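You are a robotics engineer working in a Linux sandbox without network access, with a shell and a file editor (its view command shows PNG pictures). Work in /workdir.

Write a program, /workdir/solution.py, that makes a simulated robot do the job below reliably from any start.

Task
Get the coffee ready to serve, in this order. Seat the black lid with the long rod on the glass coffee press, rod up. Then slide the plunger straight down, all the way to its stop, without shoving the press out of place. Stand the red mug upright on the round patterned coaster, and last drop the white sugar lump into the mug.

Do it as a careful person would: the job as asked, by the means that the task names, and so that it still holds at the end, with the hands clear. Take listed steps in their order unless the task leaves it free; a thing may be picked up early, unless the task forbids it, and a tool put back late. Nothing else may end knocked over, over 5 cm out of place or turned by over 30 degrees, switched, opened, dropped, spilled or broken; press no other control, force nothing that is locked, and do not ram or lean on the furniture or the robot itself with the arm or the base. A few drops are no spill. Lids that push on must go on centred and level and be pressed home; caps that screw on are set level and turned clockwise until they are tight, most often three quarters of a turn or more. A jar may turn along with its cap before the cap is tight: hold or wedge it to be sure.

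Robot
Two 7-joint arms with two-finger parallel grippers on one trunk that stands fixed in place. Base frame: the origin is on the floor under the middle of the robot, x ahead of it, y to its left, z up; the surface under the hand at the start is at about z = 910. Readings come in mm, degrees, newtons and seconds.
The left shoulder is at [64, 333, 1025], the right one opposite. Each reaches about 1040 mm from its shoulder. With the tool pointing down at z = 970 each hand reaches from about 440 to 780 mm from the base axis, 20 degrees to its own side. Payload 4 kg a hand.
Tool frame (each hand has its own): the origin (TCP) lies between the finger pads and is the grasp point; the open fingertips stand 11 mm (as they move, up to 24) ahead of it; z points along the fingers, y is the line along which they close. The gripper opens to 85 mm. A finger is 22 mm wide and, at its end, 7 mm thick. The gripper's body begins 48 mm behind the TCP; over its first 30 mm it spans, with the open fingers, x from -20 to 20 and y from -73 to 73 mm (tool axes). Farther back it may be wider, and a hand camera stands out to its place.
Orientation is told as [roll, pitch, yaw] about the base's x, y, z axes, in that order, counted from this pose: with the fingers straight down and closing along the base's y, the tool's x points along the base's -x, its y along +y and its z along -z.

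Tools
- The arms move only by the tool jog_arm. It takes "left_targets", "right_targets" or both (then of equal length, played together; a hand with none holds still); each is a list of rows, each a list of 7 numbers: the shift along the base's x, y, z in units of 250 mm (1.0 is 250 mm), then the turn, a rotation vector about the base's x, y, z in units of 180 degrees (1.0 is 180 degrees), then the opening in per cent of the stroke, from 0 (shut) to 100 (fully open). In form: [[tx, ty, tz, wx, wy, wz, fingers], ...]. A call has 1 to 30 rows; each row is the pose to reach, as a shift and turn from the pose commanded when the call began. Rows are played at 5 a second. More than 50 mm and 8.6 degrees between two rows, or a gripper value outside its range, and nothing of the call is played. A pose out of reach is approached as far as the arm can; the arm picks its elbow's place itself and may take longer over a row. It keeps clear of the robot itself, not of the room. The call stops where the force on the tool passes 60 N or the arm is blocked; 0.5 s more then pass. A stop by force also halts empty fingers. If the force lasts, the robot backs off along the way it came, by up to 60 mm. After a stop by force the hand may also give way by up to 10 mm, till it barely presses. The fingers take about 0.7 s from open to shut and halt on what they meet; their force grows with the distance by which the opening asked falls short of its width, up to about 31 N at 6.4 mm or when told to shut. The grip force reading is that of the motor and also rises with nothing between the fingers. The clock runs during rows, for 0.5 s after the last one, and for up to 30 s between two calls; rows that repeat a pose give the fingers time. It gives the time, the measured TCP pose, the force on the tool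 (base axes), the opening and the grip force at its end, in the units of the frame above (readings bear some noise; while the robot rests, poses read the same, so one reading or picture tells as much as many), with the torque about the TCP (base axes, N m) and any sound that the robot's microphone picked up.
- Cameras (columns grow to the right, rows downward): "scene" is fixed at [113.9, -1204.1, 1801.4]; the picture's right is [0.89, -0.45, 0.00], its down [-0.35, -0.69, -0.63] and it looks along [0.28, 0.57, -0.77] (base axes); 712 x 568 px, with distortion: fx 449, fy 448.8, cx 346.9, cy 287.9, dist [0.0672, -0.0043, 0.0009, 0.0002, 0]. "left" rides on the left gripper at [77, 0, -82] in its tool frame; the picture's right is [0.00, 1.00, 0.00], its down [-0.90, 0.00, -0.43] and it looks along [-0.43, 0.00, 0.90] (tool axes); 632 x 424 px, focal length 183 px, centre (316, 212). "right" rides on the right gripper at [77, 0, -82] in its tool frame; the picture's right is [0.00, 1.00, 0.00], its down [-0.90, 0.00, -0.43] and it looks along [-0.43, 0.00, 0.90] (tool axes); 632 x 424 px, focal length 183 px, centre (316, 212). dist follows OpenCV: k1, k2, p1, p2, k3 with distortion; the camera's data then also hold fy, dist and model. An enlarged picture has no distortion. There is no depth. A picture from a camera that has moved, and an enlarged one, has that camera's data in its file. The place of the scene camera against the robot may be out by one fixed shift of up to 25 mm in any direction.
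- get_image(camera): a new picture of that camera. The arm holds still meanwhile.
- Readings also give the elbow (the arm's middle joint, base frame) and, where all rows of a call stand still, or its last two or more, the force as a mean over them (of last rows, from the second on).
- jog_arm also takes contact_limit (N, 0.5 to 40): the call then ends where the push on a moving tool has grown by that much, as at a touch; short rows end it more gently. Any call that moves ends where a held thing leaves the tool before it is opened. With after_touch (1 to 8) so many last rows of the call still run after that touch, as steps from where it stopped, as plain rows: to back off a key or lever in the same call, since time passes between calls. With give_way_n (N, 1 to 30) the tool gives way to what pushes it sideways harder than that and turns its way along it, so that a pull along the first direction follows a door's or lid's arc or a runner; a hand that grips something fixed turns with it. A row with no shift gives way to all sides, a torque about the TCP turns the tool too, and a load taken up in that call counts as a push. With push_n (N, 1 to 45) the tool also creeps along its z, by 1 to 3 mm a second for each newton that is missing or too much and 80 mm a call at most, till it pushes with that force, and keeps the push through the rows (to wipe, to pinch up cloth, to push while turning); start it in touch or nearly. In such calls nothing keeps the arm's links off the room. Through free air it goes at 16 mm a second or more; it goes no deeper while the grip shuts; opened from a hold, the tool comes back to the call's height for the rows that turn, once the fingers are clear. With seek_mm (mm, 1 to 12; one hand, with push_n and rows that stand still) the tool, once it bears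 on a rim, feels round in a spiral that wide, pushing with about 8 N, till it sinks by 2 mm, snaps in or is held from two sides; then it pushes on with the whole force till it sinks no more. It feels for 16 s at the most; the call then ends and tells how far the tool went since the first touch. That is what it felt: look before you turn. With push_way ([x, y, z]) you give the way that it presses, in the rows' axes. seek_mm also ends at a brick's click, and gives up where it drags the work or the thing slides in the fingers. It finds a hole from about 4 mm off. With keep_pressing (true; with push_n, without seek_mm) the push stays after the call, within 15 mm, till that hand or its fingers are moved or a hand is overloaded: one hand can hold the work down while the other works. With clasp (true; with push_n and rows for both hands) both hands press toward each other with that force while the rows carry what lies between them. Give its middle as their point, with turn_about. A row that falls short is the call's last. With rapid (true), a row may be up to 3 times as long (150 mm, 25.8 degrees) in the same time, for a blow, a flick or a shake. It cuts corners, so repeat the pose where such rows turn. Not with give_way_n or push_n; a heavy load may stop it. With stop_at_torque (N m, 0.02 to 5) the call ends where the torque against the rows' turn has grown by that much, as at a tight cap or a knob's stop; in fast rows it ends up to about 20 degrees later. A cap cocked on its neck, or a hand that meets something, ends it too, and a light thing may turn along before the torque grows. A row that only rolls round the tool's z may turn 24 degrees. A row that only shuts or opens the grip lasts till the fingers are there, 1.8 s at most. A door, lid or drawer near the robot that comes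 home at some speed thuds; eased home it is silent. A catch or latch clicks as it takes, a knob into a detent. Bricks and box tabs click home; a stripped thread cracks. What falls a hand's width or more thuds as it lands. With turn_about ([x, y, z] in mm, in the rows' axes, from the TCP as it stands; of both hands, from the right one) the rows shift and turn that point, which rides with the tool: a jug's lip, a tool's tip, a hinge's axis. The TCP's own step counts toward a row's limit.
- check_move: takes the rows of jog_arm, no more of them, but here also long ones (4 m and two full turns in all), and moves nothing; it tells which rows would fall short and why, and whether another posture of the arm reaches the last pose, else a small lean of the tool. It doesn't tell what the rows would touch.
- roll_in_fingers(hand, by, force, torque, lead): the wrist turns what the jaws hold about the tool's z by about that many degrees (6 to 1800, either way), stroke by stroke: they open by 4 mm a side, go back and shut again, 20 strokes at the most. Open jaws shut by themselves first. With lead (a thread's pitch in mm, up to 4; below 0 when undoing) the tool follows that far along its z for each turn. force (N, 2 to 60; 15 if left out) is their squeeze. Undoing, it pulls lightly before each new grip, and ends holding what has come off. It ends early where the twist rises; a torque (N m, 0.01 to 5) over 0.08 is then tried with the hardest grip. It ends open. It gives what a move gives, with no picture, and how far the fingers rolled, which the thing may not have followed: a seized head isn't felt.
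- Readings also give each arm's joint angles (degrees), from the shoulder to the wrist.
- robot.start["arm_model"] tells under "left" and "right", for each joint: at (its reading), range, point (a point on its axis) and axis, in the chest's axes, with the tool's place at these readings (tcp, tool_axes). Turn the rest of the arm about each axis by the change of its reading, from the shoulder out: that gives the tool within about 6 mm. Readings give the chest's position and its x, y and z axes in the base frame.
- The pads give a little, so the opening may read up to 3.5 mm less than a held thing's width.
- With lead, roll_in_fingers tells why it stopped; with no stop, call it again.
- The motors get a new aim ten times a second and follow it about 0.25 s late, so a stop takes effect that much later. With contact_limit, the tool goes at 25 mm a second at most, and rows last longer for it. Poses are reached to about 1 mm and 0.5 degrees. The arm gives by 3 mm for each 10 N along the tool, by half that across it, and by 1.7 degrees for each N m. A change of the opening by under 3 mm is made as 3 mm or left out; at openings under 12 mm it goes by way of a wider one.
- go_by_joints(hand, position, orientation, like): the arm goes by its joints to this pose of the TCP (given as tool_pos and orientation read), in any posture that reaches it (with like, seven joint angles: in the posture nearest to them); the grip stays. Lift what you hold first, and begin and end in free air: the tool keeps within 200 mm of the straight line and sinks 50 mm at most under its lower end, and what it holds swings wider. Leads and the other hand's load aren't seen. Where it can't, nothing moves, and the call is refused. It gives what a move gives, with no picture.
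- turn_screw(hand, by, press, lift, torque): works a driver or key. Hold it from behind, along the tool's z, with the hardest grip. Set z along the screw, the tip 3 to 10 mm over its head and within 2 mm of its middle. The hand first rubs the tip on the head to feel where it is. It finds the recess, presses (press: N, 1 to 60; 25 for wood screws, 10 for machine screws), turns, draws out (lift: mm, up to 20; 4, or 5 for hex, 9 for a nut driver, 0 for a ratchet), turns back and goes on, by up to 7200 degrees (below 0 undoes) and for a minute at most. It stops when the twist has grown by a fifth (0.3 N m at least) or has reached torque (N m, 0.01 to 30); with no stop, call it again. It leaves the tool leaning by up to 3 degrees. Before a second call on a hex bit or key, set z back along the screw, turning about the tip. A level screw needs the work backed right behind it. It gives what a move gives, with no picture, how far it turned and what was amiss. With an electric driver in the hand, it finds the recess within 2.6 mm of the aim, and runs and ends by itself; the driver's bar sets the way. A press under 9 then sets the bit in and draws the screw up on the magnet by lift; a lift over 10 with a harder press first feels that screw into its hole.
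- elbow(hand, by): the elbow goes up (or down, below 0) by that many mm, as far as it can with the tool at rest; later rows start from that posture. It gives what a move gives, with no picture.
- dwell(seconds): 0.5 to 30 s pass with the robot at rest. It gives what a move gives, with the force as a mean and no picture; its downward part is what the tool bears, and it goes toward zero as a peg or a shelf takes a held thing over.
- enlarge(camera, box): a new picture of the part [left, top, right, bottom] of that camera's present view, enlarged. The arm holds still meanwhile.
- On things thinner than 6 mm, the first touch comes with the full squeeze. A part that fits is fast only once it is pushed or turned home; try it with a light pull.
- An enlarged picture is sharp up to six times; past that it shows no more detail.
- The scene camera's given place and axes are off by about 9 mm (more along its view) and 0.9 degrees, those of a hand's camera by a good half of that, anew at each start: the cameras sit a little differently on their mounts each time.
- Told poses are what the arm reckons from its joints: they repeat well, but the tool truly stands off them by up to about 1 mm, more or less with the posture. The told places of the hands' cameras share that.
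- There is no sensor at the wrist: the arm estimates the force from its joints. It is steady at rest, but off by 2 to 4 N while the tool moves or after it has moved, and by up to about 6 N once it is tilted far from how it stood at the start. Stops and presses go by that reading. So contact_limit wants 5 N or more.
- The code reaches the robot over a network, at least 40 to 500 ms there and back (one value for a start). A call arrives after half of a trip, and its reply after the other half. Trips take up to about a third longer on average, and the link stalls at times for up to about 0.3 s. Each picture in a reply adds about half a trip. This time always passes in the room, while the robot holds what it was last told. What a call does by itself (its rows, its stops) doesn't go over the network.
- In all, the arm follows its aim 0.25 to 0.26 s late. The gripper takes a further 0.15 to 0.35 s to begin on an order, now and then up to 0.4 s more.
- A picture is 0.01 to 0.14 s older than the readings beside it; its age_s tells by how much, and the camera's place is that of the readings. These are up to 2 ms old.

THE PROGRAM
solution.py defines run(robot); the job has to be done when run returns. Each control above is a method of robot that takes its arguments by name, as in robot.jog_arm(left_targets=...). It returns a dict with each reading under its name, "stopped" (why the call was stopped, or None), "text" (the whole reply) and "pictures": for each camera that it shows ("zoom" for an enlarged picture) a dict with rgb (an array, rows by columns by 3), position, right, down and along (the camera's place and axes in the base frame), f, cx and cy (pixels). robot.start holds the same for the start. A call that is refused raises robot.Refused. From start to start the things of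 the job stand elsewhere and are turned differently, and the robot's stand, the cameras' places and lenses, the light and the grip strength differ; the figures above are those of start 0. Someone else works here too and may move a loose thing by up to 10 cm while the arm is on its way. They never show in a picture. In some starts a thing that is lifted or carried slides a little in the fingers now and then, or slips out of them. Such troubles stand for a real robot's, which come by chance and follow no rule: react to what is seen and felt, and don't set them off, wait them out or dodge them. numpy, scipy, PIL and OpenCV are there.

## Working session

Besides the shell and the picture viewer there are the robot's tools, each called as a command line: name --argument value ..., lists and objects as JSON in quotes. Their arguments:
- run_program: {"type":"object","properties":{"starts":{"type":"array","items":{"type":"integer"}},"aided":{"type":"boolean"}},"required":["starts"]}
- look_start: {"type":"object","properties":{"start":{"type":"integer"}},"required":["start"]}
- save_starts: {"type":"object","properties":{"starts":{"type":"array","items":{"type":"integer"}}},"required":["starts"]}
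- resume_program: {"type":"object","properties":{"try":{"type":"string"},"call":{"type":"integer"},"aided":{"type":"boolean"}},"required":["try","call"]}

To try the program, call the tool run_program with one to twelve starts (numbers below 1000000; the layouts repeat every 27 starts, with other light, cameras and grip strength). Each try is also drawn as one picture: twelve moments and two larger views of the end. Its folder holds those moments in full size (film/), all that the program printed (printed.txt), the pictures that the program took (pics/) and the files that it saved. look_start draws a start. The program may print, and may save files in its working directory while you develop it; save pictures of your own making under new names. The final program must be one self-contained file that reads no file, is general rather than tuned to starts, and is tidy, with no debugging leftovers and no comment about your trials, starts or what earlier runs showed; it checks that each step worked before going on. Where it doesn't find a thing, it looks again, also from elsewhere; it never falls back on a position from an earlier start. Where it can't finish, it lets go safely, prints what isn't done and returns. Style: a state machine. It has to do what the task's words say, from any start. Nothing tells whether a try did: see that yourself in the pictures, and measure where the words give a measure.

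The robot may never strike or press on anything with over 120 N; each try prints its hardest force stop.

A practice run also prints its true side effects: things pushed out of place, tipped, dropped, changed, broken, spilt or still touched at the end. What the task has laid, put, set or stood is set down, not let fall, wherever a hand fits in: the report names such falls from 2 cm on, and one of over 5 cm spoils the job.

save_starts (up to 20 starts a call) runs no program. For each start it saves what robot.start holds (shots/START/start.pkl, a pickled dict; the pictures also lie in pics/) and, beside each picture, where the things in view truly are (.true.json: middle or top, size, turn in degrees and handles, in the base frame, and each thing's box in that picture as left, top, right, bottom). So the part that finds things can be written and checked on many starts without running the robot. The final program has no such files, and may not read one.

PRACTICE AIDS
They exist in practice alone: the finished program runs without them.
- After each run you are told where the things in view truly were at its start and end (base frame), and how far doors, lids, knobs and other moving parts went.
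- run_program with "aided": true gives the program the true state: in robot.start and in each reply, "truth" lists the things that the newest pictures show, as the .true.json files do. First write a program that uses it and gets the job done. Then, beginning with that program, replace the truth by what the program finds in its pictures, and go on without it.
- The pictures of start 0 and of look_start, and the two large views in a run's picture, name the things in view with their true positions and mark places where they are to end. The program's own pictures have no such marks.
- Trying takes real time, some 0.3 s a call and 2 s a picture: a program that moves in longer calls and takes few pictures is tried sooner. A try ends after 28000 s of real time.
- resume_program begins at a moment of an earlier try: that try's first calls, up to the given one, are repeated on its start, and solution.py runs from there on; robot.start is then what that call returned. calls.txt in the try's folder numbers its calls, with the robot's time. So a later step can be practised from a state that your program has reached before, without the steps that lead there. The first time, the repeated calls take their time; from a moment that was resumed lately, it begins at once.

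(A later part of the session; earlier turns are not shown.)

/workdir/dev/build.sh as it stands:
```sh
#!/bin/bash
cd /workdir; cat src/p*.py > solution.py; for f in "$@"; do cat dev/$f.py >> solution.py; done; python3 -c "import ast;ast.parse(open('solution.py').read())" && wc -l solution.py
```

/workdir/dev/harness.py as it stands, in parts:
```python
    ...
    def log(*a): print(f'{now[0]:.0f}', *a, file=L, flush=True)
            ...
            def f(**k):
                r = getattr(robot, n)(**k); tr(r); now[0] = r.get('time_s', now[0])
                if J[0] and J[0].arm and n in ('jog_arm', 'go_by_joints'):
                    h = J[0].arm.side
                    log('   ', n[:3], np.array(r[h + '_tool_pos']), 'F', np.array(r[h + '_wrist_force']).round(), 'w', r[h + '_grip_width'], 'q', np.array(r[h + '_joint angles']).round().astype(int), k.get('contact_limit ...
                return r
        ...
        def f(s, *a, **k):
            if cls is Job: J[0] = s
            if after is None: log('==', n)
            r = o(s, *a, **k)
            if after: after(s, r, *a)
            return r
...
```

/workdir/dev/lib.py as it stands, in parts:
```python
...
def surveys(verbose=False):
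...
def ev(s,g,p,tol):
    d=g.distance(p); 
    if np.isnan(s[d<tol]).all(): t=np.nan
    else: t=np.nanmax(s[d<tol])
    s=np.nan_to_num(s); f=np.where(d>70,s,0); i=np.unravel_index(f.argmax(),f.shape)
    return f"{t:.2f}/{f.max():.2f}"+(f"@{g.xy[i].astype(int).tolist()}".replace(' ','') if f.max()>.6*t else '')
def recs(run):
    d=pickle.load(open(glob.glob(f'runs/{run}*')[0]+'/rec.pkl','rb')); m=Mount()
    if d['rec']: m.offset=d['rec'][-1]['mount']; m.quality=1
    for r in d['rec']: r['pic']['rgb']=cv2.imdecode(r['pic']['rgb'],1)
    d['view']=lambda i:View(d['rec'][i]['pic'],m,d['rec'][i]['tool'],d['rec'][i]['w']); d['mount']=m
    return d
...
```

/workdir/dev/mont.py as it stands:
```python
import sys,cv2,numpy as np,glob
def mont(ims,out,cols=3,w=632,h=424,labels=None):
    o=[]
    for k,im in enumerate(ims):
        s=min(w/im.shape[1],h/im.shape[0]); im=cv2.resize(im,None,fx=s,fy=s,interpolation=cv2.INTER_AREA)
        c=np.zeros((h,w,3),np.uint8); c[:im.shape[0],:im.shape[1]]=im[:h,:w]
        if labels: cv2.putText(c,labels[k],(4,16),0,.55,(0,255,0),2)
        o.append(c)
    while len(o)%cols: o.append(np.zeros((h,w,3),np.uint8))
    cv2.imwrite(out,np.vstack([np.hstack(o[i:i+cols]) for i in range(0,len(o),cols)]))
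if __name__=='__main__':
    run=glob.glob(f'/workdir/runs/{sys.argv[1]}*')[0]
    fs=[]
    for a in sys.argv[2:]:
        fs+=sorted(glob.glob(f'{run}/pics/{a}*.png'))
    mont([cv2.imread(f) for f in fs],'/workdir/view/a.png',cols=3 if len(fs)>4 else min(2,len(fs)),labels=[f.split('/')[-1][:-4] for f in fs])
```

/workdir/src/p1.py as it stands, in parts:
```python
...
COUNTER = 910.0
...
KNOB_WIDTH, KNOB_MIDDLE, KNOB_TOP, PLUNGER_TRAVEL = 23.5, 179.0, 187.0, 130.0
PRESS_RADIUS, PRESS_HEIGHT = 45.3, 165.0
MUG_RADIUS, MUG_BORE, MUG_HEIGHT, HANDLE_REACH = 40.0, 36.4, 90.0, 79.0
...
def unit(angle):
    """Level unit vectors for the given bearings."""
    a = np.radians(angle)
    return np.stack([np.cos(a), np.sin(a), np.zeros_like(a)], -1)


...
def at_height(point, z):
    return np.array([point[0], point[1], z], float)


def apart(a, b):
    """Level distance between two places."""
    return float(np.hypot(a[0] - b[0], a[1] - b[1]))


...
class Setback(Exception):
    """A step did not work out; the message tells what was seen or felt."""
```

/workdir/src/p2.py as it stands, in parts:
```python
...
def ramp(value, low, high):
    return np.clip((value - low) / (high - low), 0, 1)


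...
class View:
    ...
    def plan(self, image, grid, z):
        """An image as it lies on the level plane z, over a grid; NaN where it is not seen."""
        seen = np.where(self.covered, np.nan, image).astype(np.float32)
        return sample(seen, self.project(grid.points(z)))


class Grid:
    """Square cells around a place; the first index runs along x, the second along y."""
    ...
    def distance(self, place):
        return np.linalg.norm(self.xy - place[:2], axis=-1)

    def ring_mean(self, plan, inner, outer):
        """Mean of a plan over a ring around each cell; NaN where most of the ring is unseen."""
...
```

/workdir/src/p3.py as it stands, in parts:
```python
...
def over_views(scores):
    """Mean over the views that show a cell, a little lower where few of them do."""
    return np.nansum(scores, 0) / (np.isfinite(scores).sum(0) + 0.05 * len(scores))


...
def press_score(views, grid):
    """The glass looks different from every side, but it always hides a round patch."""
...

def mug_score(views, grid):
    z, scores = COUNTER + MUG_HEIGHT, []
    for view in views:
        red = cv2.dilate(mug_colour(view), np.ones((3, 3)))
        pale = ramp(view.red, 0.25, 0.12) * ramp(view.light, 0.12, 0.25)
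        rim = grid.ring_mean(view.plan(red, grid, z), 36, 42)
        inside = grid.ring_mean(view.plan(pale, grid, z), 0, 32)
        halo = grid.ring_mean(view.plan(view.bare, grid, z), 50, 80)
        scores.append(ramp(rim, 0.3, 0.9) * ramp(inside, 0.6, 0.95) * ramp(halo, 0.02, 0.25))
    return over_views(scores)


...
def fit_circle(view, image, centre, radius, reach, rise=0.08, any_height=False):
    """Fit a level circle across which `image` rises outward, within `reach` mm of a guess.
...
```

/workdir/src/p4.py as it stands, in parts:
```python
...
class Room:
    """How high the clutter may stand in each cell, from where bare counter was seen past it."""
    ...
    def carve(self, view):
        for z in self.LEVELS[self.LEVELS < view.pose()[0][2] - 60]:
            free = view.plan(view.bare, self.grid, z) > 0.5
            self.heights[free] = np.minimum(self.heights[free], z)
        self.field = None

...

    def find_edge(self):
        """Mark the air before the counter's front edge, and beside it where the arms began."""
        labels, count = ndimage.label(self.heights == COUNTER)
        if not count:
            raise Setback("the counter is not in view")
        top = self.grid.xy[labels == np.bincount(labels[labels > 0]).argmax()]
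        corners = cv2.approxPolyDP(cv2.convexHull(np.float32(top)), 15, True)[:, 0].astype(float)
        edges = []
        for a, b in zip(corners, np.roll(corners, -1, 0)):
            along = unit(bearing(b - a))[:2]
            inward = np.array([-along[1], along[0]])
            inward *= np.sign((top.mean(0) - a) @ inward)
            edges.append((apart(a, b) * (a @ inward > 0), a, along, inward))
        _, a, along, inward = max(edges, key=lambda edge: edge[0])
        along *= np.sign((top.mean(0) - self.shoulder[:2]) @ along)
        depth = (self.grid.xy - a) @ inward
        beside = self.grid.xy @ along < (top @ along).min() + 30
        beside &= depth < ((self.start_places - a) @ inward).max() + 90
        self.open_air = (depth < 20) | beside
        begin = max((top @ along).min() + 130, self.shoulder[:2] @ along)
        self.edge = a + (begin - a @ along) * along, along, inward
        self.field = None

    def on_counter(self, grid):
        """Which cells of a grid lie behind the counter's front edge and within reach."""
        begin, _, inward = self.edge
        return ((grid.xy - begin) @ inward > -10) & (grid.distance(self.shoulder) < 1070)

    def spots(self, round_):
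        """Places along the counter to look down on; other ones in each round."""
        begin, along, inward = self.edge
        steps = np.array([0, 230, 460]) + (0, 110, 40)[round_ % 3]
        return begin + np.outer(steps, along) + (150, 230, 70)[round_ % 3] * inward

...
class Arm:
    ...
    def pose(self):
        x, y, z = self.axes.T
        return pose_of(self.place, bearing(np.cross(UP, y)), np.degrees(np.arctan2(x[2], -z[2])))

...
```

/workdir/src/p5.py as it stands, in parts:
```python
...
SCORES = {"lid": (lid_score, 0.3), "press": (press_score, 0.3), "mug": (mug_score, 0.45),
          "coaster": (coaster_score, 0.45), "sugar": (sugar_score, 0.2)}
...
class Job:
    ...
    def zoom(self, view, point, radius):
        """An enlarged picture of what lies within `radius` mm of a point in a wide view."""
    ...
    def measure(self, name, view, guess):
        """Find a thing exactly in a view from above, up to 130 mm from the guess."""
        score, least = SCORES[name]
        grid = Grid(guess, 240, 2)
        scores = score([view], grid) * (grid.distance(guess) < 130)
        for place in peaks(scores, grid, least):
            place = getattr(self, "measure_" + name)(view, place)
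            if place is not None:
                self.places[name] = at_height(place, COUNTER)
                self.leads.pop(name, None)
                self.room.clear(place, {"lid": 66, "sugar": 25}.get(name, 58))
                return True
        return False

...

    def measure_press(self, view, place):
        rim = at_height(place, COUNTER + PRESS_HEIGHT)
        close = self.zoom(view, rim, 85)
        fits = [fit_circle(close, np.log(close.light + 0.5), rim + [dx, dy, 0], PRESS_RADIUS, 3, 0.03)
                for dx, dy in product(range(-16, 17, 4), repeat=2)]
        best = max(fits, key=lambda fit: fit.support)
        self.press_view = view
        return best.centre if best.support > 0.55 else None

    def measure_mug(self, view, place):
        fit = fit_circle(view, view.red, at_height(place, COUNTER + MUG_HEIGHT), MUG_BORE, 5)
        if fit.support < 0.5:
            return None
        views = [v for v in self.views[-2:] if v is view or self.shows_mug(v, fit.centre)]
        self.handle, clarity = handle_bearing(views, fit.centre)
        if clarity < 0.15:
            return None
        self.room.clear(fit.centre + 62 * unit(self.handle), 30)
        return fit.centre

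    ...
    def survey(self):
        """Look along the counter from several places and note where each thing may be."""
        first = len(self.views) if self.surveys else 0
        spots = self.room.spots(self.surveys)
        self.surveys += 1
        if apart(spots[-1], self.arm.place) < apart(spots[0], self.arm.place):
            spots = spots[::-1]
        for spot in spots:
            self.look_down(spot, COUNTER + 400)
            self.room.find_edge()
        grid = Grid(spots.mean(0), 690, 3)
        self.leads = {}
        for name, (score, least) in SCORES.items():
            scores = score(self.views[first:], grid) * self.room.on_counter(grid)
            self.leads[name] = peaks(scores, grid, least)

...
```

```bash
cd /workdir && cat > dev/t1.py <<'E'
exec(open('dev/lib.py').read())
def band_score(views,grid):
    z,scores=1041,[]
    for view in views:
        dark=view.plan(ramp(view.light,0.35,0.15)*ramp(view.red,0.4,0.25),grid,z)
        scores.append(ramp(grid.ring_mean(dark,42,47)-grid.ring_mean(dark,49,55),0.1,0.5)*ramp(grid.ring_mean(dark,0,40),0.3,0.6))
    return over_views(scores)
S=[]
for n,V,T in surveys():
    S.append((n,[V[k] for k in V if k in('hub','press','lid','mug','sugar','coaster')],T))
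d=recs('008')
for ii in ((0,1,2,3,4,5),(10,11,12),(13,14,15),(7,9,16,17,19)): S.append((f'8',[d['view'](i) for i in ii],d['rec'][5]['T']))
for n,vs,T in S:
    g=Grid(T['press'],600,3)
    print(n,'old',ev(press_score(vs,g),g,T['press'],10),'new',ev(band_score(vs,g),g,T['press'],10))
    print('    ',[(int(apart(v.pose()[0],T['press'])),ev(band_score([v],g),g,T['press'],10)) for v in vs])
E
python3 dev/t1.py 2>&1| grep -v Warn | head -60
```

```text
start1 old 0.67/0.48@[618,766] new 0.62/0.30
     [(220, '0.00/0.62@[381,247]'), (30, '0.95/0.38'), (163, '0.42/0.47@[222,391]'), (479, '0.00/0.06@[867,142]'), (283, '0.00/0.33@[612,733]'), (481, '0.00/0.20@[831,52]')]
start10 old 0.86/0.65@[766,-565] new 0.23/0.23@[310,-166]
     [(351, '0.04/0.50@[265,-481]'), (38, '0.95/0.55'), (262, '0.08/0.33@[313,10]'), (331, '0.00/0.31@[421,-121]'), (419, '0.00/0.33@[781,-556]'), (567, '0.00/0.07@[697,-619]')]
start11 old 0.57/0.81@[775,-565] new 0.30/0.50@[475,-124]
     [(358, '0.00/0.45@[778,-559]'), (30, '0.95/0.62@[475,-124]'), (338, '0.02/0.44@[742,-562]'), (359, '0.00/0.56@[775,-559]'), (258, '0.00/0.69@[775,-565]'), (531, '0.00/0.47@[778,-550]')]
start15 old 0.89/0.33 new 0.71/0.34
     [(191, '0.00/0.73@[255,383]'), (32, '0.95/0.42'), (152, '0.11/0.38@[219,356]'), (336, '0.00/0.59@[609,722]'), (114, '0.75/0.36'), (416, '0.00/0.15@[834,-27]')]
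start19 old 0.77/0.71@[533,269] new 0.77/0.42
     [(151, '0.06/0.59@[287,380]'), (32, '0.95/0.52'), (205, '0.00/0.33@[605,602]'), (341, '0.00/0.65@[662,728]'), (463, '0.00/0.18@[872,11]'), (275, '0.00/0.45@[653,746]')]
start2 old 0.85/0.71@[769,-568] new 0.31/0.59@[274,-424]
     [(307, '0.00/0.73@[274,-424]'), (35, '0.95/0.48'), (208, '0.12/0.50@[337,151]'), (365, '0.00/0.47@[775,-559]'), (404, '0.00/0.53@[655,-484]'), (545, '0.00/0.28@[748,-580]')]
start25 old 0.90/0.74@[766,-568] new 0.30/0.40@[271,-439]
     [(327, '0.00/0.52@[772,-562]'), (32, '0.95/0.43'), (241, '0.11/0.44@[661,-526]'), (367, '0.00/0.50@[772,-562]'), (542, '0.00/0.29@[25,-793]'), (585, '0.00/0.09@[703,-613]')]
start4 old 0.85/0.61@[615,716] new 0.73/0.33
     [(178, '0.40/0.48@[636,761]'), (35, '0.95/0.41'), (120, '0.00/0.30@[564,593]'), (325, '0.00/0.43@[609,725]'), (149, '0.00/0.36@[642,824]'), (551, '0.00/0.00')]
8 old 0.90/0.72@[769,-568] new 0.23/0.29@[148,-289]
     [(344, '0.06/0.49@[427,-325]'), (488, '0.06/0.42@[679,-430]'), (468, '0.00/0.40@[667,-481]'), (516, '0.00/0.50@[673,-382]'), (288, '0.00/0.52@[778,-565]'), (112, '0.95/0.49')]
8 old 0.00/0.41@[1105,-463] new 0.00/0.31@[886,-883]
     [(155, '0.00/0.35@[805,-589]'), (387, '0.00/0.44@[775,-562]'), (617, '0.00/0.34@[886,-883]')]
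8 old 0.78/0.66@[769,-568] new 0.13/0.46@[226,-103]
     [(571, '0.00/0.42@[736,-589]'), (353, '0.06/0.43@[16,-739]'), (179, '0.27/0.51@[226,-103]')]
8 old 0.68/0.41@[1033,-109] new 0.65/0.33
     [(98, '0.90/0.40'), (7, '0.95/0.50'), (1, '0.95/0.56'), (333, '0.01/0.49@[778,-553]'), (362, '0.00/0.18@[916,-88]')]
```

```bash
cd /workdir && python3 - <<'E'
import re
def sub(f,a,b):
    s=open(f).read(); assert s.count(a)==1,(f,a,s.count(a)); open(f,'w').write(s.replace(a,b))
s=open('src/p4.py').read()
i=s.index('    def find_edge'); j=s.index('    def spots')
s=s[:i]+'''    def find_edge(self):
        """Mark the air before the counter's front edge, and beside it where the arms began."""
        top = self.grid.xy[(self.heights == COUNTER) & (self.grid.distance(self.shoulder) < 1000)]
        ways, offsets = unit(np.arange(0.0, 360.0))[:, :2], np.arange(50.0, 600.0, 2.5)
        counts = np.array([np.histogram(top @ way, offsets)[0] for way in ways], float)
        steps = ndimage.gaussian_filter1d(counts, 4, order=1)
        way, offset = np.unravel_index(steps.argmax(), steps.shape)
        inward, front = ways[way], offsets[offset]
        strip = top[np.abs(top @ inward - front - 70) < 50]
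        if len(strip) < 100:
            raise Setback("the counter is not in view")
        along = np.array([-inward[1], inward[0]])
        along *= np.sign((strip.mean(0) - self.shoulder[:2]) @ along)
        end = np.percentile(strip @ along, 1)
        beside = (self.grid.xy @ along < end + 20)
        beside &= self.grid.xy @ inward < (self.start_places @ inward).max() + 90
        self.open_air = (self.grid.xy @ inward < front + 20) | beside
        begin = front * inward + max(end + 120, self.shoulder[:2] @ along) * along
        self.edge = begin, along, inward
        self.field = None

    def work_area(self, grid):
        """Weights from 0 to 1 for the cells of a grid: on the counter's front part, in reach."""
        begin, _, inward = self.edge
        depth = (grid.xy - begin) @ inward
        return (depth > -10) * ramp(depth, 540, 380) * (grid.distance(self.shoulder) < 1070)

'''+s[j:]
open('src/p4.py','w').write(s)
sub('src/p5.py','self.room.on_counter(grid)','self.room.work_area(grid)')
sub('src/p1.py','PRESS_RADIUS, PRESS_HEIGHT = 45.3, 165.0','PRESS_HEIGHT, BAND_RADIUS, BAND_TOP = 165.0, 47.1, 131.0')
sub('src/p3.py','def mug_score(','''def band_score(views, grid):
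    """From nearly overhead the press shows as a black band within pale glass."""
    scores = []
    for view in views:
        black = view.plan(ramp(view.light, 0.35, 0.15), grid, COUNTER + BAND_TOP)
        band = grid.ring_mean(black, 42, 47) - grid.ring_mean(black, 49, 55)
        scores.append(ramp(band, 0.1, 0.5) * ramp(grid.ring_mean(black, 0, 40), 0.3, 0.6))
    return over_views(scores)


def mug_score(''')
s=open('src/p5.py').read()
i=s.index('    def measure_press'); j=s.index('    def measure_mug')
s=s[:i]+'''    def measure_press(self, view, place):
        band = at_height(place, COUNTER + BAND_TOP)
        close = self.zoom(view, band, 70)
        fit = fit_circle(close, np.log(close.light + 0.15), band, BAND_RADIUS, 5, 0.25)
        if fit.support < 0.65:
            return None
        self.press_view = view
        return fit.centre

'''+s[j:]
open('src/p5.py','w').write(s)
sub('src/p5.py','''        score, least = SCORES[name]
        grid = Grid(guess, 240, 2)''','''        score, least = (band_score, 0.4) if name == "press" else SCORES[name]
        grid = Grid(guess, 240, 2)''')
E
cat > dev/t1.py <<'E'
exec(open('dev/lib.py').read())
d=recs('008')
room=Room(np.array([64,-333,1025.]),[[64,-333,0],[264,-376,0],[375,-30,0]])
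for i in range(21):
    v=d['view'](i)
    if v.f<200:
        room.carve(v); room.find_edge(); print(i,*room.edge)
for n,V,T in surveys():
    s=1 if T['press'][1]>0 else -1
    room=Room(np.array([64,333*s,1025.]),[[64,333*s,0],[320,400*s,0],[375,0,0]])
    for k,v in V.items():
        if v.f<200 and k!='shut':
            room.carve(v); room.find_edge()
            if k in('hub','coaster'): print(n,k,*room.edge)
    v=V['press_zoom']; f=fit_circle(v,np.log(v.light+.15),at_height(T['press'],1041)+[2,1,0],47.1,5,0.25); print((f.centre-T['press'])[:2],f.support)
for i in (7,8,9,16):
    v=d['view'](i); T=d['rec'][i]['T']; f=fit_circle(v,np.log(v.light+.15),at_height(T['press'],1041)+[2,1,0],47.1,5,0.25); print((f.centre-T['press'])[:2],f.support)
v=d['view'](18); print(max(fit_circle(v,np.log(v.light+.15),np.array([772+dx,-570+dy,1041.]),47.1,5,0.25).support for dx in range(-20,21,5) for dy in range(-20,21,5)))
E
python3 dev/t1.py 2>&1| grep -v Warn | head -70
```

```text
0 [ 277.5 -333. ] [ 0. -1.] [1. 0.]
1 [ 277.5 -333. ] [ 0. -1.] [1. 0.]
2 [ 277.5 -333. ] [ 0. -1.] [1. 0.]
3 [ 277.5 -333. ] [ 0. -1.] [1. 0.]
4 [ 277.5 -333. ] [ 0. -1.] [1. 0.]
5 [ 277.5 -333. ] [ 0. -1.] [1. 0.]
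6 [ 277.5 -333. ] [ 0. -1.] [1. 0.]
7 [ 277.5 -333. ] [ 0. -1.] [1. 0.]
9 [ 277.5 -333. ] [ 0. -1.] [1. 0.]
10 [ 277.5 -333. ] [ 0. -1.] [1. 0.]
11 [ 277.5 -333. ] [ 0. -1.] [1. 0.]
12 [ 277.5 -333. ] [ 0. -1.] [1. 0.]
13 [ 277.5 -333. ] [ 0. -1.] [1. 0.]
14 [ 277.5 -333. ] [ 0. -1.] [1. 0.]
15 [ 277.5 -333. ] [ 0. -1.] [1. 0.]
16 [ 277.5 -333. ] [ 0. -1.] [1. 0.]
17 [ 277.5 -333. ] [ 0. -1.] [1. 0.]
19 [ 277.5 -333. ] [ 0. -1.] [1. 0.]
20 [ 277.5 -333. ] [ 0. -1.] [1. 0.]
start1 hub [333.09 286.73] [ 1.   -0.02] [0.02 1.  ]
start1 coaster [334.  277.5] [ 1. -0.] [0. 1.]
[-0.49 -0.14] 0.95
start10 hub [ 285. -543.] [ 0. -1.] [1. 0.]
start10 coaster [ 277.5 -333. ] [ 0. -1.] [1. 0.]
[-0.92  0.2 ] 0.95
start11 hub [ 285.  -467.8] [ 0. -1.] [1. 0.]
start11 coaster [ 275. -333.] [ 0. -1.] [1. 0.]
[ 0.01 -0.15] 0.9666666666666667
start15 hub [334. 235.] [ 1. -0.] [0. 1.]
start15 coaster [333.24 234.22] [ 1.   -0.02] [0.02 1.  ]
[-0.86  0.16] 0.9583333333333334
start19 hub [384.  237.5] [ 1. -0.] [0. 1.]
start19 coaster [383.23 235.85] [ 1.   -0.02] [0.02 1.  ]
[-0.44  0.03] 0.9583333333333334
start2 hub [ 282.5 -453. ] [ 0. -1.] [1. 0.]
start2 coaster [ 277.5 -333. ] [ 0. -1.] [1. 0.]
[-0.4   0.16] 0.95
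start25 hub [ 277.5 -483. ] [ 0. -1.] [1. 0.]
start25 coaster [ 277.5 -333. ] [ 0. -1.] [1. 0.]
[-0.23 -1.19] 0.95
start4 hub [334.  237.5] [ 1. -0.] [0. 1.]
start4 coaster [334. 235.] [ 1. -0.] [0. 1.]
[-1.19  0.08] 0.9583333333333334
[-2.12  0.16] 0.85
[-1.88  0.13] 0.8916666666666667
[0.89 0.55] 0.9666666666666667
[0.72 0.59] 0.9583333333333334
0.20833333333333334
```

```bash
cd /workdir && dev/build.sh harness && cat > dev/lg.sh <<'E'
#!/bin/bash
# short log of a run
for d in /workdir/runs/$1*; do echo "## $d"; grep -v -E "^[0-9]+ +(jog|go_)|^[0-9]+ (pic|route)" $d/log.txt | cut -c1-${2:-200}; done
E
chmod +x dev/lg.sh
```

```text
1265 solution.py
```

run_program --starts '[0]' --aided true

```text
start 0: the program ran to its end; ended at 451 s after 287 calls; force stops 0; side effects: none; picture: runs/009_start0/film.png
truly, at the start (base frame, mm): cafetiere lid middle [360.0, -643.0, 930.0], turned -15.0 degrees; cafetiere middle [527.0, -271.0, 992.0], turned 60.0 degrees; cafetiere plunger middle [360.0, -643.0, 1002.0], slid to 0.5 (shut 0.0, open 130.0); mug middle [466.0, -874.0, 955.0], turned 55.0 degrees; coaster middle [325.0, -995.0, 913.0], turned -62.0 degrees; sugar lump middle [306.0, -744.0, 916.0], turned 172.0 degrees; pepper mill head middle [638.0, -242.0, 1144.0], turned to 0.0 degrees (shut 0.0, open 360.0); spice jar middle [600.0, -193.0, 952.0], turned -90.0 degrees; pepper mill middle [638.0, -242.0, 1012.0], turned -90.0 degrees; radio volume knob middle [736.0, -201.0, 1206.0], turned to 0.0 degrees (shut 0.0, open 140.0); radio tuning knob middle [736.0, -263.0, 1206.0], turned to 0.0 degrees (shut 0.0, open 180.0); vinegar bottle middle [600.0, -502.0, 1042.0], turned -90.0 degrees; oil bottle middle [600.0, -427.0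, 1005.0], turned -90.0 degrees
truly, at the end (base frame, mm): cafetiere lid middle [359.0, -642.0, 955.0], turned -18.0 degrees; cafetiere middle [527.0, -271.0, 992.0], turned 60.0 degrees; cafetiere plunger middle [358.0, -642.0, 1001.0], slid to 26.8 (shut 0.0, open 130.0); mug middle [466.0, -874.0, 955.0], turned 55.0 degrees; coaster middle [325.0, -995.0, 913.0], turned -62.0 degrees; sugar lump middle [306.0, -744.0, 916.0], turned 172.0 degrees; pepper mill head middle [638.0, -242.0, 1144.0], turned to 0.0 degrees (shut 0.0, open 360.0); radio tuning knob middle [736.0, -263.0, 1206.0], turned to 0.0 degrees (shut 0.0, open 180.0); oil bottle middle [600.0, -427.0, 1005.0], turned -90.0 degrees; vinegar bottle middle [600.0, -502.0, 1042.0], turned -90.0 degrees; pepper mill middle [638.0, -242.0, 1012.0], turned -90.0 degrees; radio volume knob middle [736.0, -201.0, 1206.0], turned to 0.0 degrees (shut 0.0, open 140.0); spice jar middle [630.0, -362.0, 975.0], turned -90.0 degrees; spice jar middle [600.0, -193.0, 952.0], turned -90.0 degrees; radio middle [780.0, -232.0, 1235.0], turned -90.0 degrees; recipe tin lid middle [785.0, -257.0, 1098.0], turned -90.0 degrees
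truly, parts that move: cafetiere plunger slides from 0 (shut) to 130 (open) mm: 0.5 at the start, 0.5 to 26.8 on the way, 26.8 at the end; pepper mill head turns from 0 (shut) to 360 (open) degrees: 0 at the start, 0 to 0 on the way, 0 at the end; radio volume knob turns from 0 (shut) to 140 (open) degrees: 0 at the start, 0 to 0 on the way, 0 at the end; radio tuning knob turns from 0 (shut) to 180 (open) degrees: 0 at the start, 0 to 0 on the way, 0 at the end; pan drawer slides from 0 (shut) to 400 (open) mm: 0 at the start, 0 to 0 on the way, 0 at the end; narrow drawer slides from 0 (shut) to 400 (open) mm: 0 at the start, 0 to 0 on the way, 0 at the end; radio socket switch turns from 0 (shut) to 50 (open) degrees: 50 at the start, 50 to 50 on the way, 50 at the end
seat_lid: the press no longer stands where it was measured
pick_lid: the lid is not to be seen
pick_lid: the lid is not to be seen
pick_lid: the lid is not to be seen
Not done
```

```bash
cd /workdir && sed -n '/== pick_lid/,$p' runs/009_start0/log.txt | cut -c1-200 | head -90
```

```text
40 == pick_lid
40 route [ 411.  -332.8 1198.9    0.    35.2] [ 324.6 -605.1 1121.3  -46.2   15. ]
46     jog [ 368.1 -469.9 1160.2] F [-1.  0.  0.] w 85.1 q [-10 -15  11 103   4  67  -3]  
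47     go_ [ 367.8 -468.7 1160.3] F [-2.  0. -0.] w 85.1 q [-23 -15   2 103   0  67   2]  
50     jog [ 324.3 -605.8 1120.7] F [-2.  1. -0.] w 85.1 q [-32  -2  14  97   0  70   0]  
51     go_ [ 324.6 -605.2 1120.9] F [-1.  2. -1.] w 85.1 q [-32  -2  14  97   0  70   0]  
52     jog [ 324.9 -605.3 1122. ] F [-2.  0. -1.] w 85.1 q [-32  -2  14  97   1  70  -1]  
52 pic 6 [ 324.9 -605.3 1122.   -46.2   15.1] f183 q0.99
52 measure lid True [ 360.5 -643.6  910. ] err [ 0.5 -0.6]
52 route [ 324.9 -605.3 1122.   -46.2   15.1] [ 398.2 -305.1 1149.1    4.7   35. ]
55     jog [ 348.5 -504.6 1131.1] F [-2.  1. -0.] w 85.1 q [-25 -13   6 106   1  65   1]  
57     jog [ 374.4 -405.  1139.2] F [-2. -1. -0.] w 85.1 q [-17 -19  -1 111  -3  60   5]  
59     jog [ 397.6 -304.7 1149.8] F [-2. -1. -0.] w 85.1 q [ -9 -22  -7 114  -8  53   9]  
60     go_ [ 398.  -305.2 1148.9] F [-2. -0. -0.] w 85.1 q [  5 -21   1 114   0  52   1]  
61     jog [ 398.1 -305.3 1149. ] F [-2. -0. -1.] w 85.1 q [  5 -21   1 114   0  53   1]  
61 pic 7 [ 398.1 -305.3 1149.     4.7   34.7] f183 q0.99
61 pic 8 [ 398.1 -305.3 1149.     4.7   34.7] f738 q0.99
61 measure press True [ 512.8 -292.2  910. ] err [-2. -0.]
61 route [ 398.1 -305.3 1149.     4.7   34.7] [ 477.6 -295.4 1153.6    5.2   25. ]
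64     jog [ 478.4 -294.9 1153.3] F [-3.  0.  0.] w 85.1 q [ 6 -3  1 95  0 63  1]  
65     jog [ 476.8 -295.7 1154.5] F [-2.  1.  0.] w 85.1 q [ 5 -4  1 95  0 63  1]  
66     jog [ 478.1 -295.7 1153.2] F [-2.  0.  0.] w 85.1 q [ 5 -4  1 96 -1 63  2]  
66 pic 9 [ 478.1 -295.7 1153.2    5.4   25.1] f183 q0.99
66 pic 10 [ 478.1 -295.7 1153.2    5.4   25.1] f679 q0.99
66 measure press True [ 515.5 -292.   910. ] err [0.8 0.2]
66 route [ 478.1 -295.7 1153.2    5.4   25.1] [ 442.8 -400.1 1159.   -10.1   29.6] [ 360.5 -643.6 1159.   -46.3   40. ] [ 360.5 -643.6 1159.   -46.3   40. ]
69     jog [ 442.5 -400.1 1159. ] F [-2.  1. -1.] w 85.1 q [ -1 -11   7 103   2  59  -2]  
72     jog [ 401.6 -521.6 1159.3] F [-1. -0.  1.] w 85.1 q [-10 -14  15 108   7  52  -6]  
73     go_ [ 402.  -522.  1158.8] F [-2. -0. -0.] w 85.1 q [-28 -14   2 107   0  52   2]  
75     jog [ 360.  -643.9 1159.6] F [-2. -1. -0.] w 85.1 q [-35 -11   9 108   4  42  -3]  
76     go_ [ 360.2 -643.6 1159.7] F [-3. -1. -0.] w 85.1 q [-43 -10   2 108   2  42  -2]  
78     jog [ 360.5 -643.9 1158.2] F [-2.  0. -0.] w 85.1 q [-43 -10   3 109   1  42  -1]  
79     jog [ 360.9 -643.9 1159.4] F [-2. -1. -0.] w 85.1 q [-43 -10   3 108   0  42   0]  
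79 pic 11 [ 360.9 -643.9 1159.4  -46.1   40. ] f183 q1.00
79 measure lid True [ 360.2 -643.4  910. ] err [ 0.2 -0.4]
81     jog [ 360.1 -642.8 1139. ] F [-2. -0.  1.] w 85.1 q [-43 -10   2 111   2  39  -2]  
82     jog [ 359.8 -643.6 1129.2] F [-1.  0. -0.] w 85.1 q [-43 -10   3 114   1  36  -1]  
85     jog [ 360.7 -643.1 1088.3] F [-2. -0.  0.] w 85.1 q [-43  -8   3 120   1  28  -1] 8 
86     jog [ 360.5 -644.  1089. ] F [-2.  0. -1.] w 85.1 q [-43  -8   3 119   1  29  -1]  
88     jog [ 360.5 -644.  1089.1] F [-2.  0. -1.] w 23.0 q [-43  -8   3 119   1  29  -1]  
90     jog [ 360.3 -643.  1123.8] F [-3. -0. -2.] w 23.0 q [-42 -10   3 114   1  36  -2]  
90 == seat_lid
90 route [ 360.3 -643.  1123.8  -46.5   39.9] [ 453.4 -432.4 1337.    -3.5   40. ] [ 469.  -397.3 1337.     3.7   40. ] [ 515.5 -292.  1277.    25.2   40. ]
94     jog [ 406.1 -537.6 1230.7] F [-2. -1. -2.] w 23.0 q [-35 -14   1  98  -8  58  13]  
97     jog [ 453.7 -432.4 1337. ] F [-1. -1.  0.] w 23.0 q [-26  -9   0  74 -14  78  20]  
99     go_ [ 453.5 -432.5 1337. ] F [-2. -0. -0.] w 23.0 q [-15 -10   7  74 -11  77  18]  
100     jog [ 468.8 -397.  1337.5] F [-2. -0. -1.] w 23.0 q [-13  -8   6  73 -14  78  21]  
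103     jog [ 516.2 -292.3 1276.4] F [-2. -1. -0.] w 23.0 q [ -6  -4   3  82 -23  69  37]  
104     jog [ 515.  -291.9 1277.3] F [-1. -0.  0.] w 23.0 q [ -6  -4   3  82 -23  69  36]  
104 pic 12 [ 515.  -291.9 1277.3   25.2   40.3] f183 q1.00
104 pic 13 [ 515.  -291.9 1277.3   25.2   40.3] f745 q1.00
104 brim [ 515.6 -291.2 1115.9] err [ 0.6 -0.2  4.9] lid-press [  0.2   1.2 122. ]
106     jog [ 515.  -292.5 1261.4] F [-2.  0. -0.] w 23.0 q [ -6  -4   3  84 -23  68  37]  
108     jog [ 515.2 -292.8 1244.7] F [-0.  1.  6.] w 23.0 q [ -6  -5   4  88 -24  64  39] 12 
108 pic 14 [ 515.2 -292.8 1244.7   25.1   40.3] f183 q1.00
108 pic 15 [ 515.2 -292.8 1244.7   25.1   40.3] f752 q1.00
108 brim [ 513.9 -292.5 1096.5] err [0.9 0.5 4.5] lid-press [ -1.8  -0.8 102. ]
111     jog [ 514.9 -292.  1271.4] F [-2. -0. -1.] w 23.0 q [ -6  -4   3  82 -23  69  37]  
112     jog [ 515.4 -292.  1277.1] F [-2.  0. -1.] w 23.0 q [ -6  -4   3  81 -22  70  36]  
112 pic 16 [ 515.4 -292.  1277.1   25.1   39.6] f183 q1.00
112 pic 17 [ 515.4 -292.  1277.1   25.1   39.6] f745 q1.00
112 brim [ 513.6 -292.2 1129. ] err [ 0.6 -0.2  4. ] lid-press [ -1.8   0.2 136. ]
114     jog [ 520.1 -292.2 1248.2] F [-3. -0. -0.] w 23.0 q [ -6  -4   3  86 -24  65  38]  
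116     jog [ 519.1 -291.6 1231.3] F [-3.  1.  6.] w 23.0 q [ -6  -4   3  90 -24  61  40] 12 
116 pic 18 [ 519.1 -291.6 1231.3   25.2   40.4] f183 q1.00
116 pic 19 [ 519.1 -291.6 1231.3   25.2   40.4] f717 q1.00
116 brim [ 519.1 -291.5 1096.2] err [1.1 0.5 4.2] lid-press [  3.2   0.2 102. ]
119     jog [ 516.3 -292.2 1271.1] F [-2.  1. -2.] w 23.0 q [ -6  -4   4  82 -23  69  37]  
120     jog [ 515.6 -291.6 1277.5] F [-3. -0. -2.] w 23.0 q [ -6  -4   3  80 -22  70  36]  
120 pic 20 [ 515.6 -291.6 1277.5   25.1   39.6] f183 q1.00
120 SETBACK the press no longer stands where it was measured
120 == recover
122     jog [ 515.7 -291.8 1307.5] F [-2. -0. -2.] w 23.0 q [ -6  -2   3  74 -22  75  34]  
122 route [ 515.7 -291.8 1307.5   25.1   39.6] [ 469.  -397.3 1307.5    3.7   39.7] [ 406.8 -537.9 1307.5  -24.9   39.9] [ 360.2 -643.4 1129.   -46.3   40. ]
125     jog [ 468.9 -397.4 1307.4] F [-2. -1. -1.] w 23.0 q [-12 -10   7  80 -14  72  22]  
127     jog [ 437.3 -467.4 1307.8] F [-2. -0. -1.] w 23.0 q [-17 -12   9  82  -8  72  15]  
129     jog [ 406.8 -538.  1306.9] F [-2.  0. -1.] w 23.0 q [-22 -12  10  82  -2  71   7]  
131     jog [ 383.4 -590.3 1219. ] F [-3. -0. -0.] w 23.0 q [-26 -14  11 100   2  54   2]  
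133     go_ [ 383.3 -590.4 1218.6] F [-3.  0. -0.] w 23.0 q [-40 -13   1  99  -4  54   7]  
135     jog [ 360.7 -643.4 1128.4] F [-2. -0. -1.] w 23.0 q [-45 -10   2 113   0  36   0]  
136     jog [ 359.8 -643.2 1129.7] F [-1. -1. -1.] w 23.0 q [-45 -10   1 113   1  36   0]  
138     jog [ 360.8 -643.4 1128.3] F [-2. -1. -0.] w 23.0 q [-45 -10   1 113   1  36  -1]  
140     jog [ 360.3 -644.2 1091.8] F [-3. -1.  1.] w 23.0 q [-44  -8   2 119   0  29   0] 7 stopped in row 9 (right hand): the force on the tool changed by as much as was asked; the commanded pose now
143     jog [ 359.4 -643.9 1091.8] F [-2. -2.  1.] w 47.7 q [-44  -8   2 119   0  29   0]  
145     jog [ 359.7 -643.8 1151.2] F [-1. -2. -0.] w 48.0 q [-44 -10   2 110   0  41   0]  
145 == pick_lid
147     jog [ 359.5 -643.6 1151.2] F [-2. -2.  0.] w 85.1 q [-44 -10   2 109   1  41  -1]  
147 route [ 359.5 -643.6 1151.2  -46.6   39.6] [ 395.8 -539.1 1153.6  -31.1   35.2] [ 444.1 -399.7 1153.6  -10.4   29.4] [ 480.3 -295.2 1153.6    5.2   25. ]
149     jog [ 396.  -539.4 1154.2] F [-3. -1. -1.] w 85.1 q [-36 -13  -2 108  -3  49   4]  
151     jog [ 444.  -399.1 1153.1] F [-2. -1.  0.] w 85.1 q [-26 -10 -12 103  -4  58   4]  
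```

```bash
cd /workdir && for r in 003_start0 004_start0 005_start24; do echo "## $r"; ls runs/$r | tr '\n' ' '; grep -i -E "lid" runs/$r/printed.txt runs/$r/log.txt 2>/dev/null | cut -c1-260 | head -24; done; cat > dev/t1.py <<'E'
exec(open('dev/lib.py').read())
d=recs('009')
ims=[d['rec'][i]['pic']['rgb'][...,::-1] for i in (11,12,13,14,15,20)]
mont(ims,'view/a.png',3,labels=['11','12','13','14','15','20'])
E
python3 dev/t1.py
```

```text
## 003_start0
calls.txt film film.png pics printed.txt solution.py runs/003_start0/printed.txt:{'stopped': None, 'text': 'right hand would fall short: row 1, 2, 3 (row 1: joint 6, 7 at its end (1 is at the shoulder); short by 2.0 mm and 57.0 degrees; no clear posture reaches the last pose from here)', 'right hand would fall s
runs/003_start0/printed.txt:{'stopped': None, 'text': 'every row is in reach', 'every row is in reach': '', 'truth': [{'name': 'cafetiere lid', 'centre': [360.0, -643.0, 930.0], 'size': [100.0, 100.0, 40.0], 'yaw': -15.0, 'tilt': 0, 'foot_top_z': [910.0, 950.0
## 004_start0
calls.txt film film.png pics printed.txt solution.py ## 005_start24
calls.txt film film.png pics printed.txt solution.py 
```

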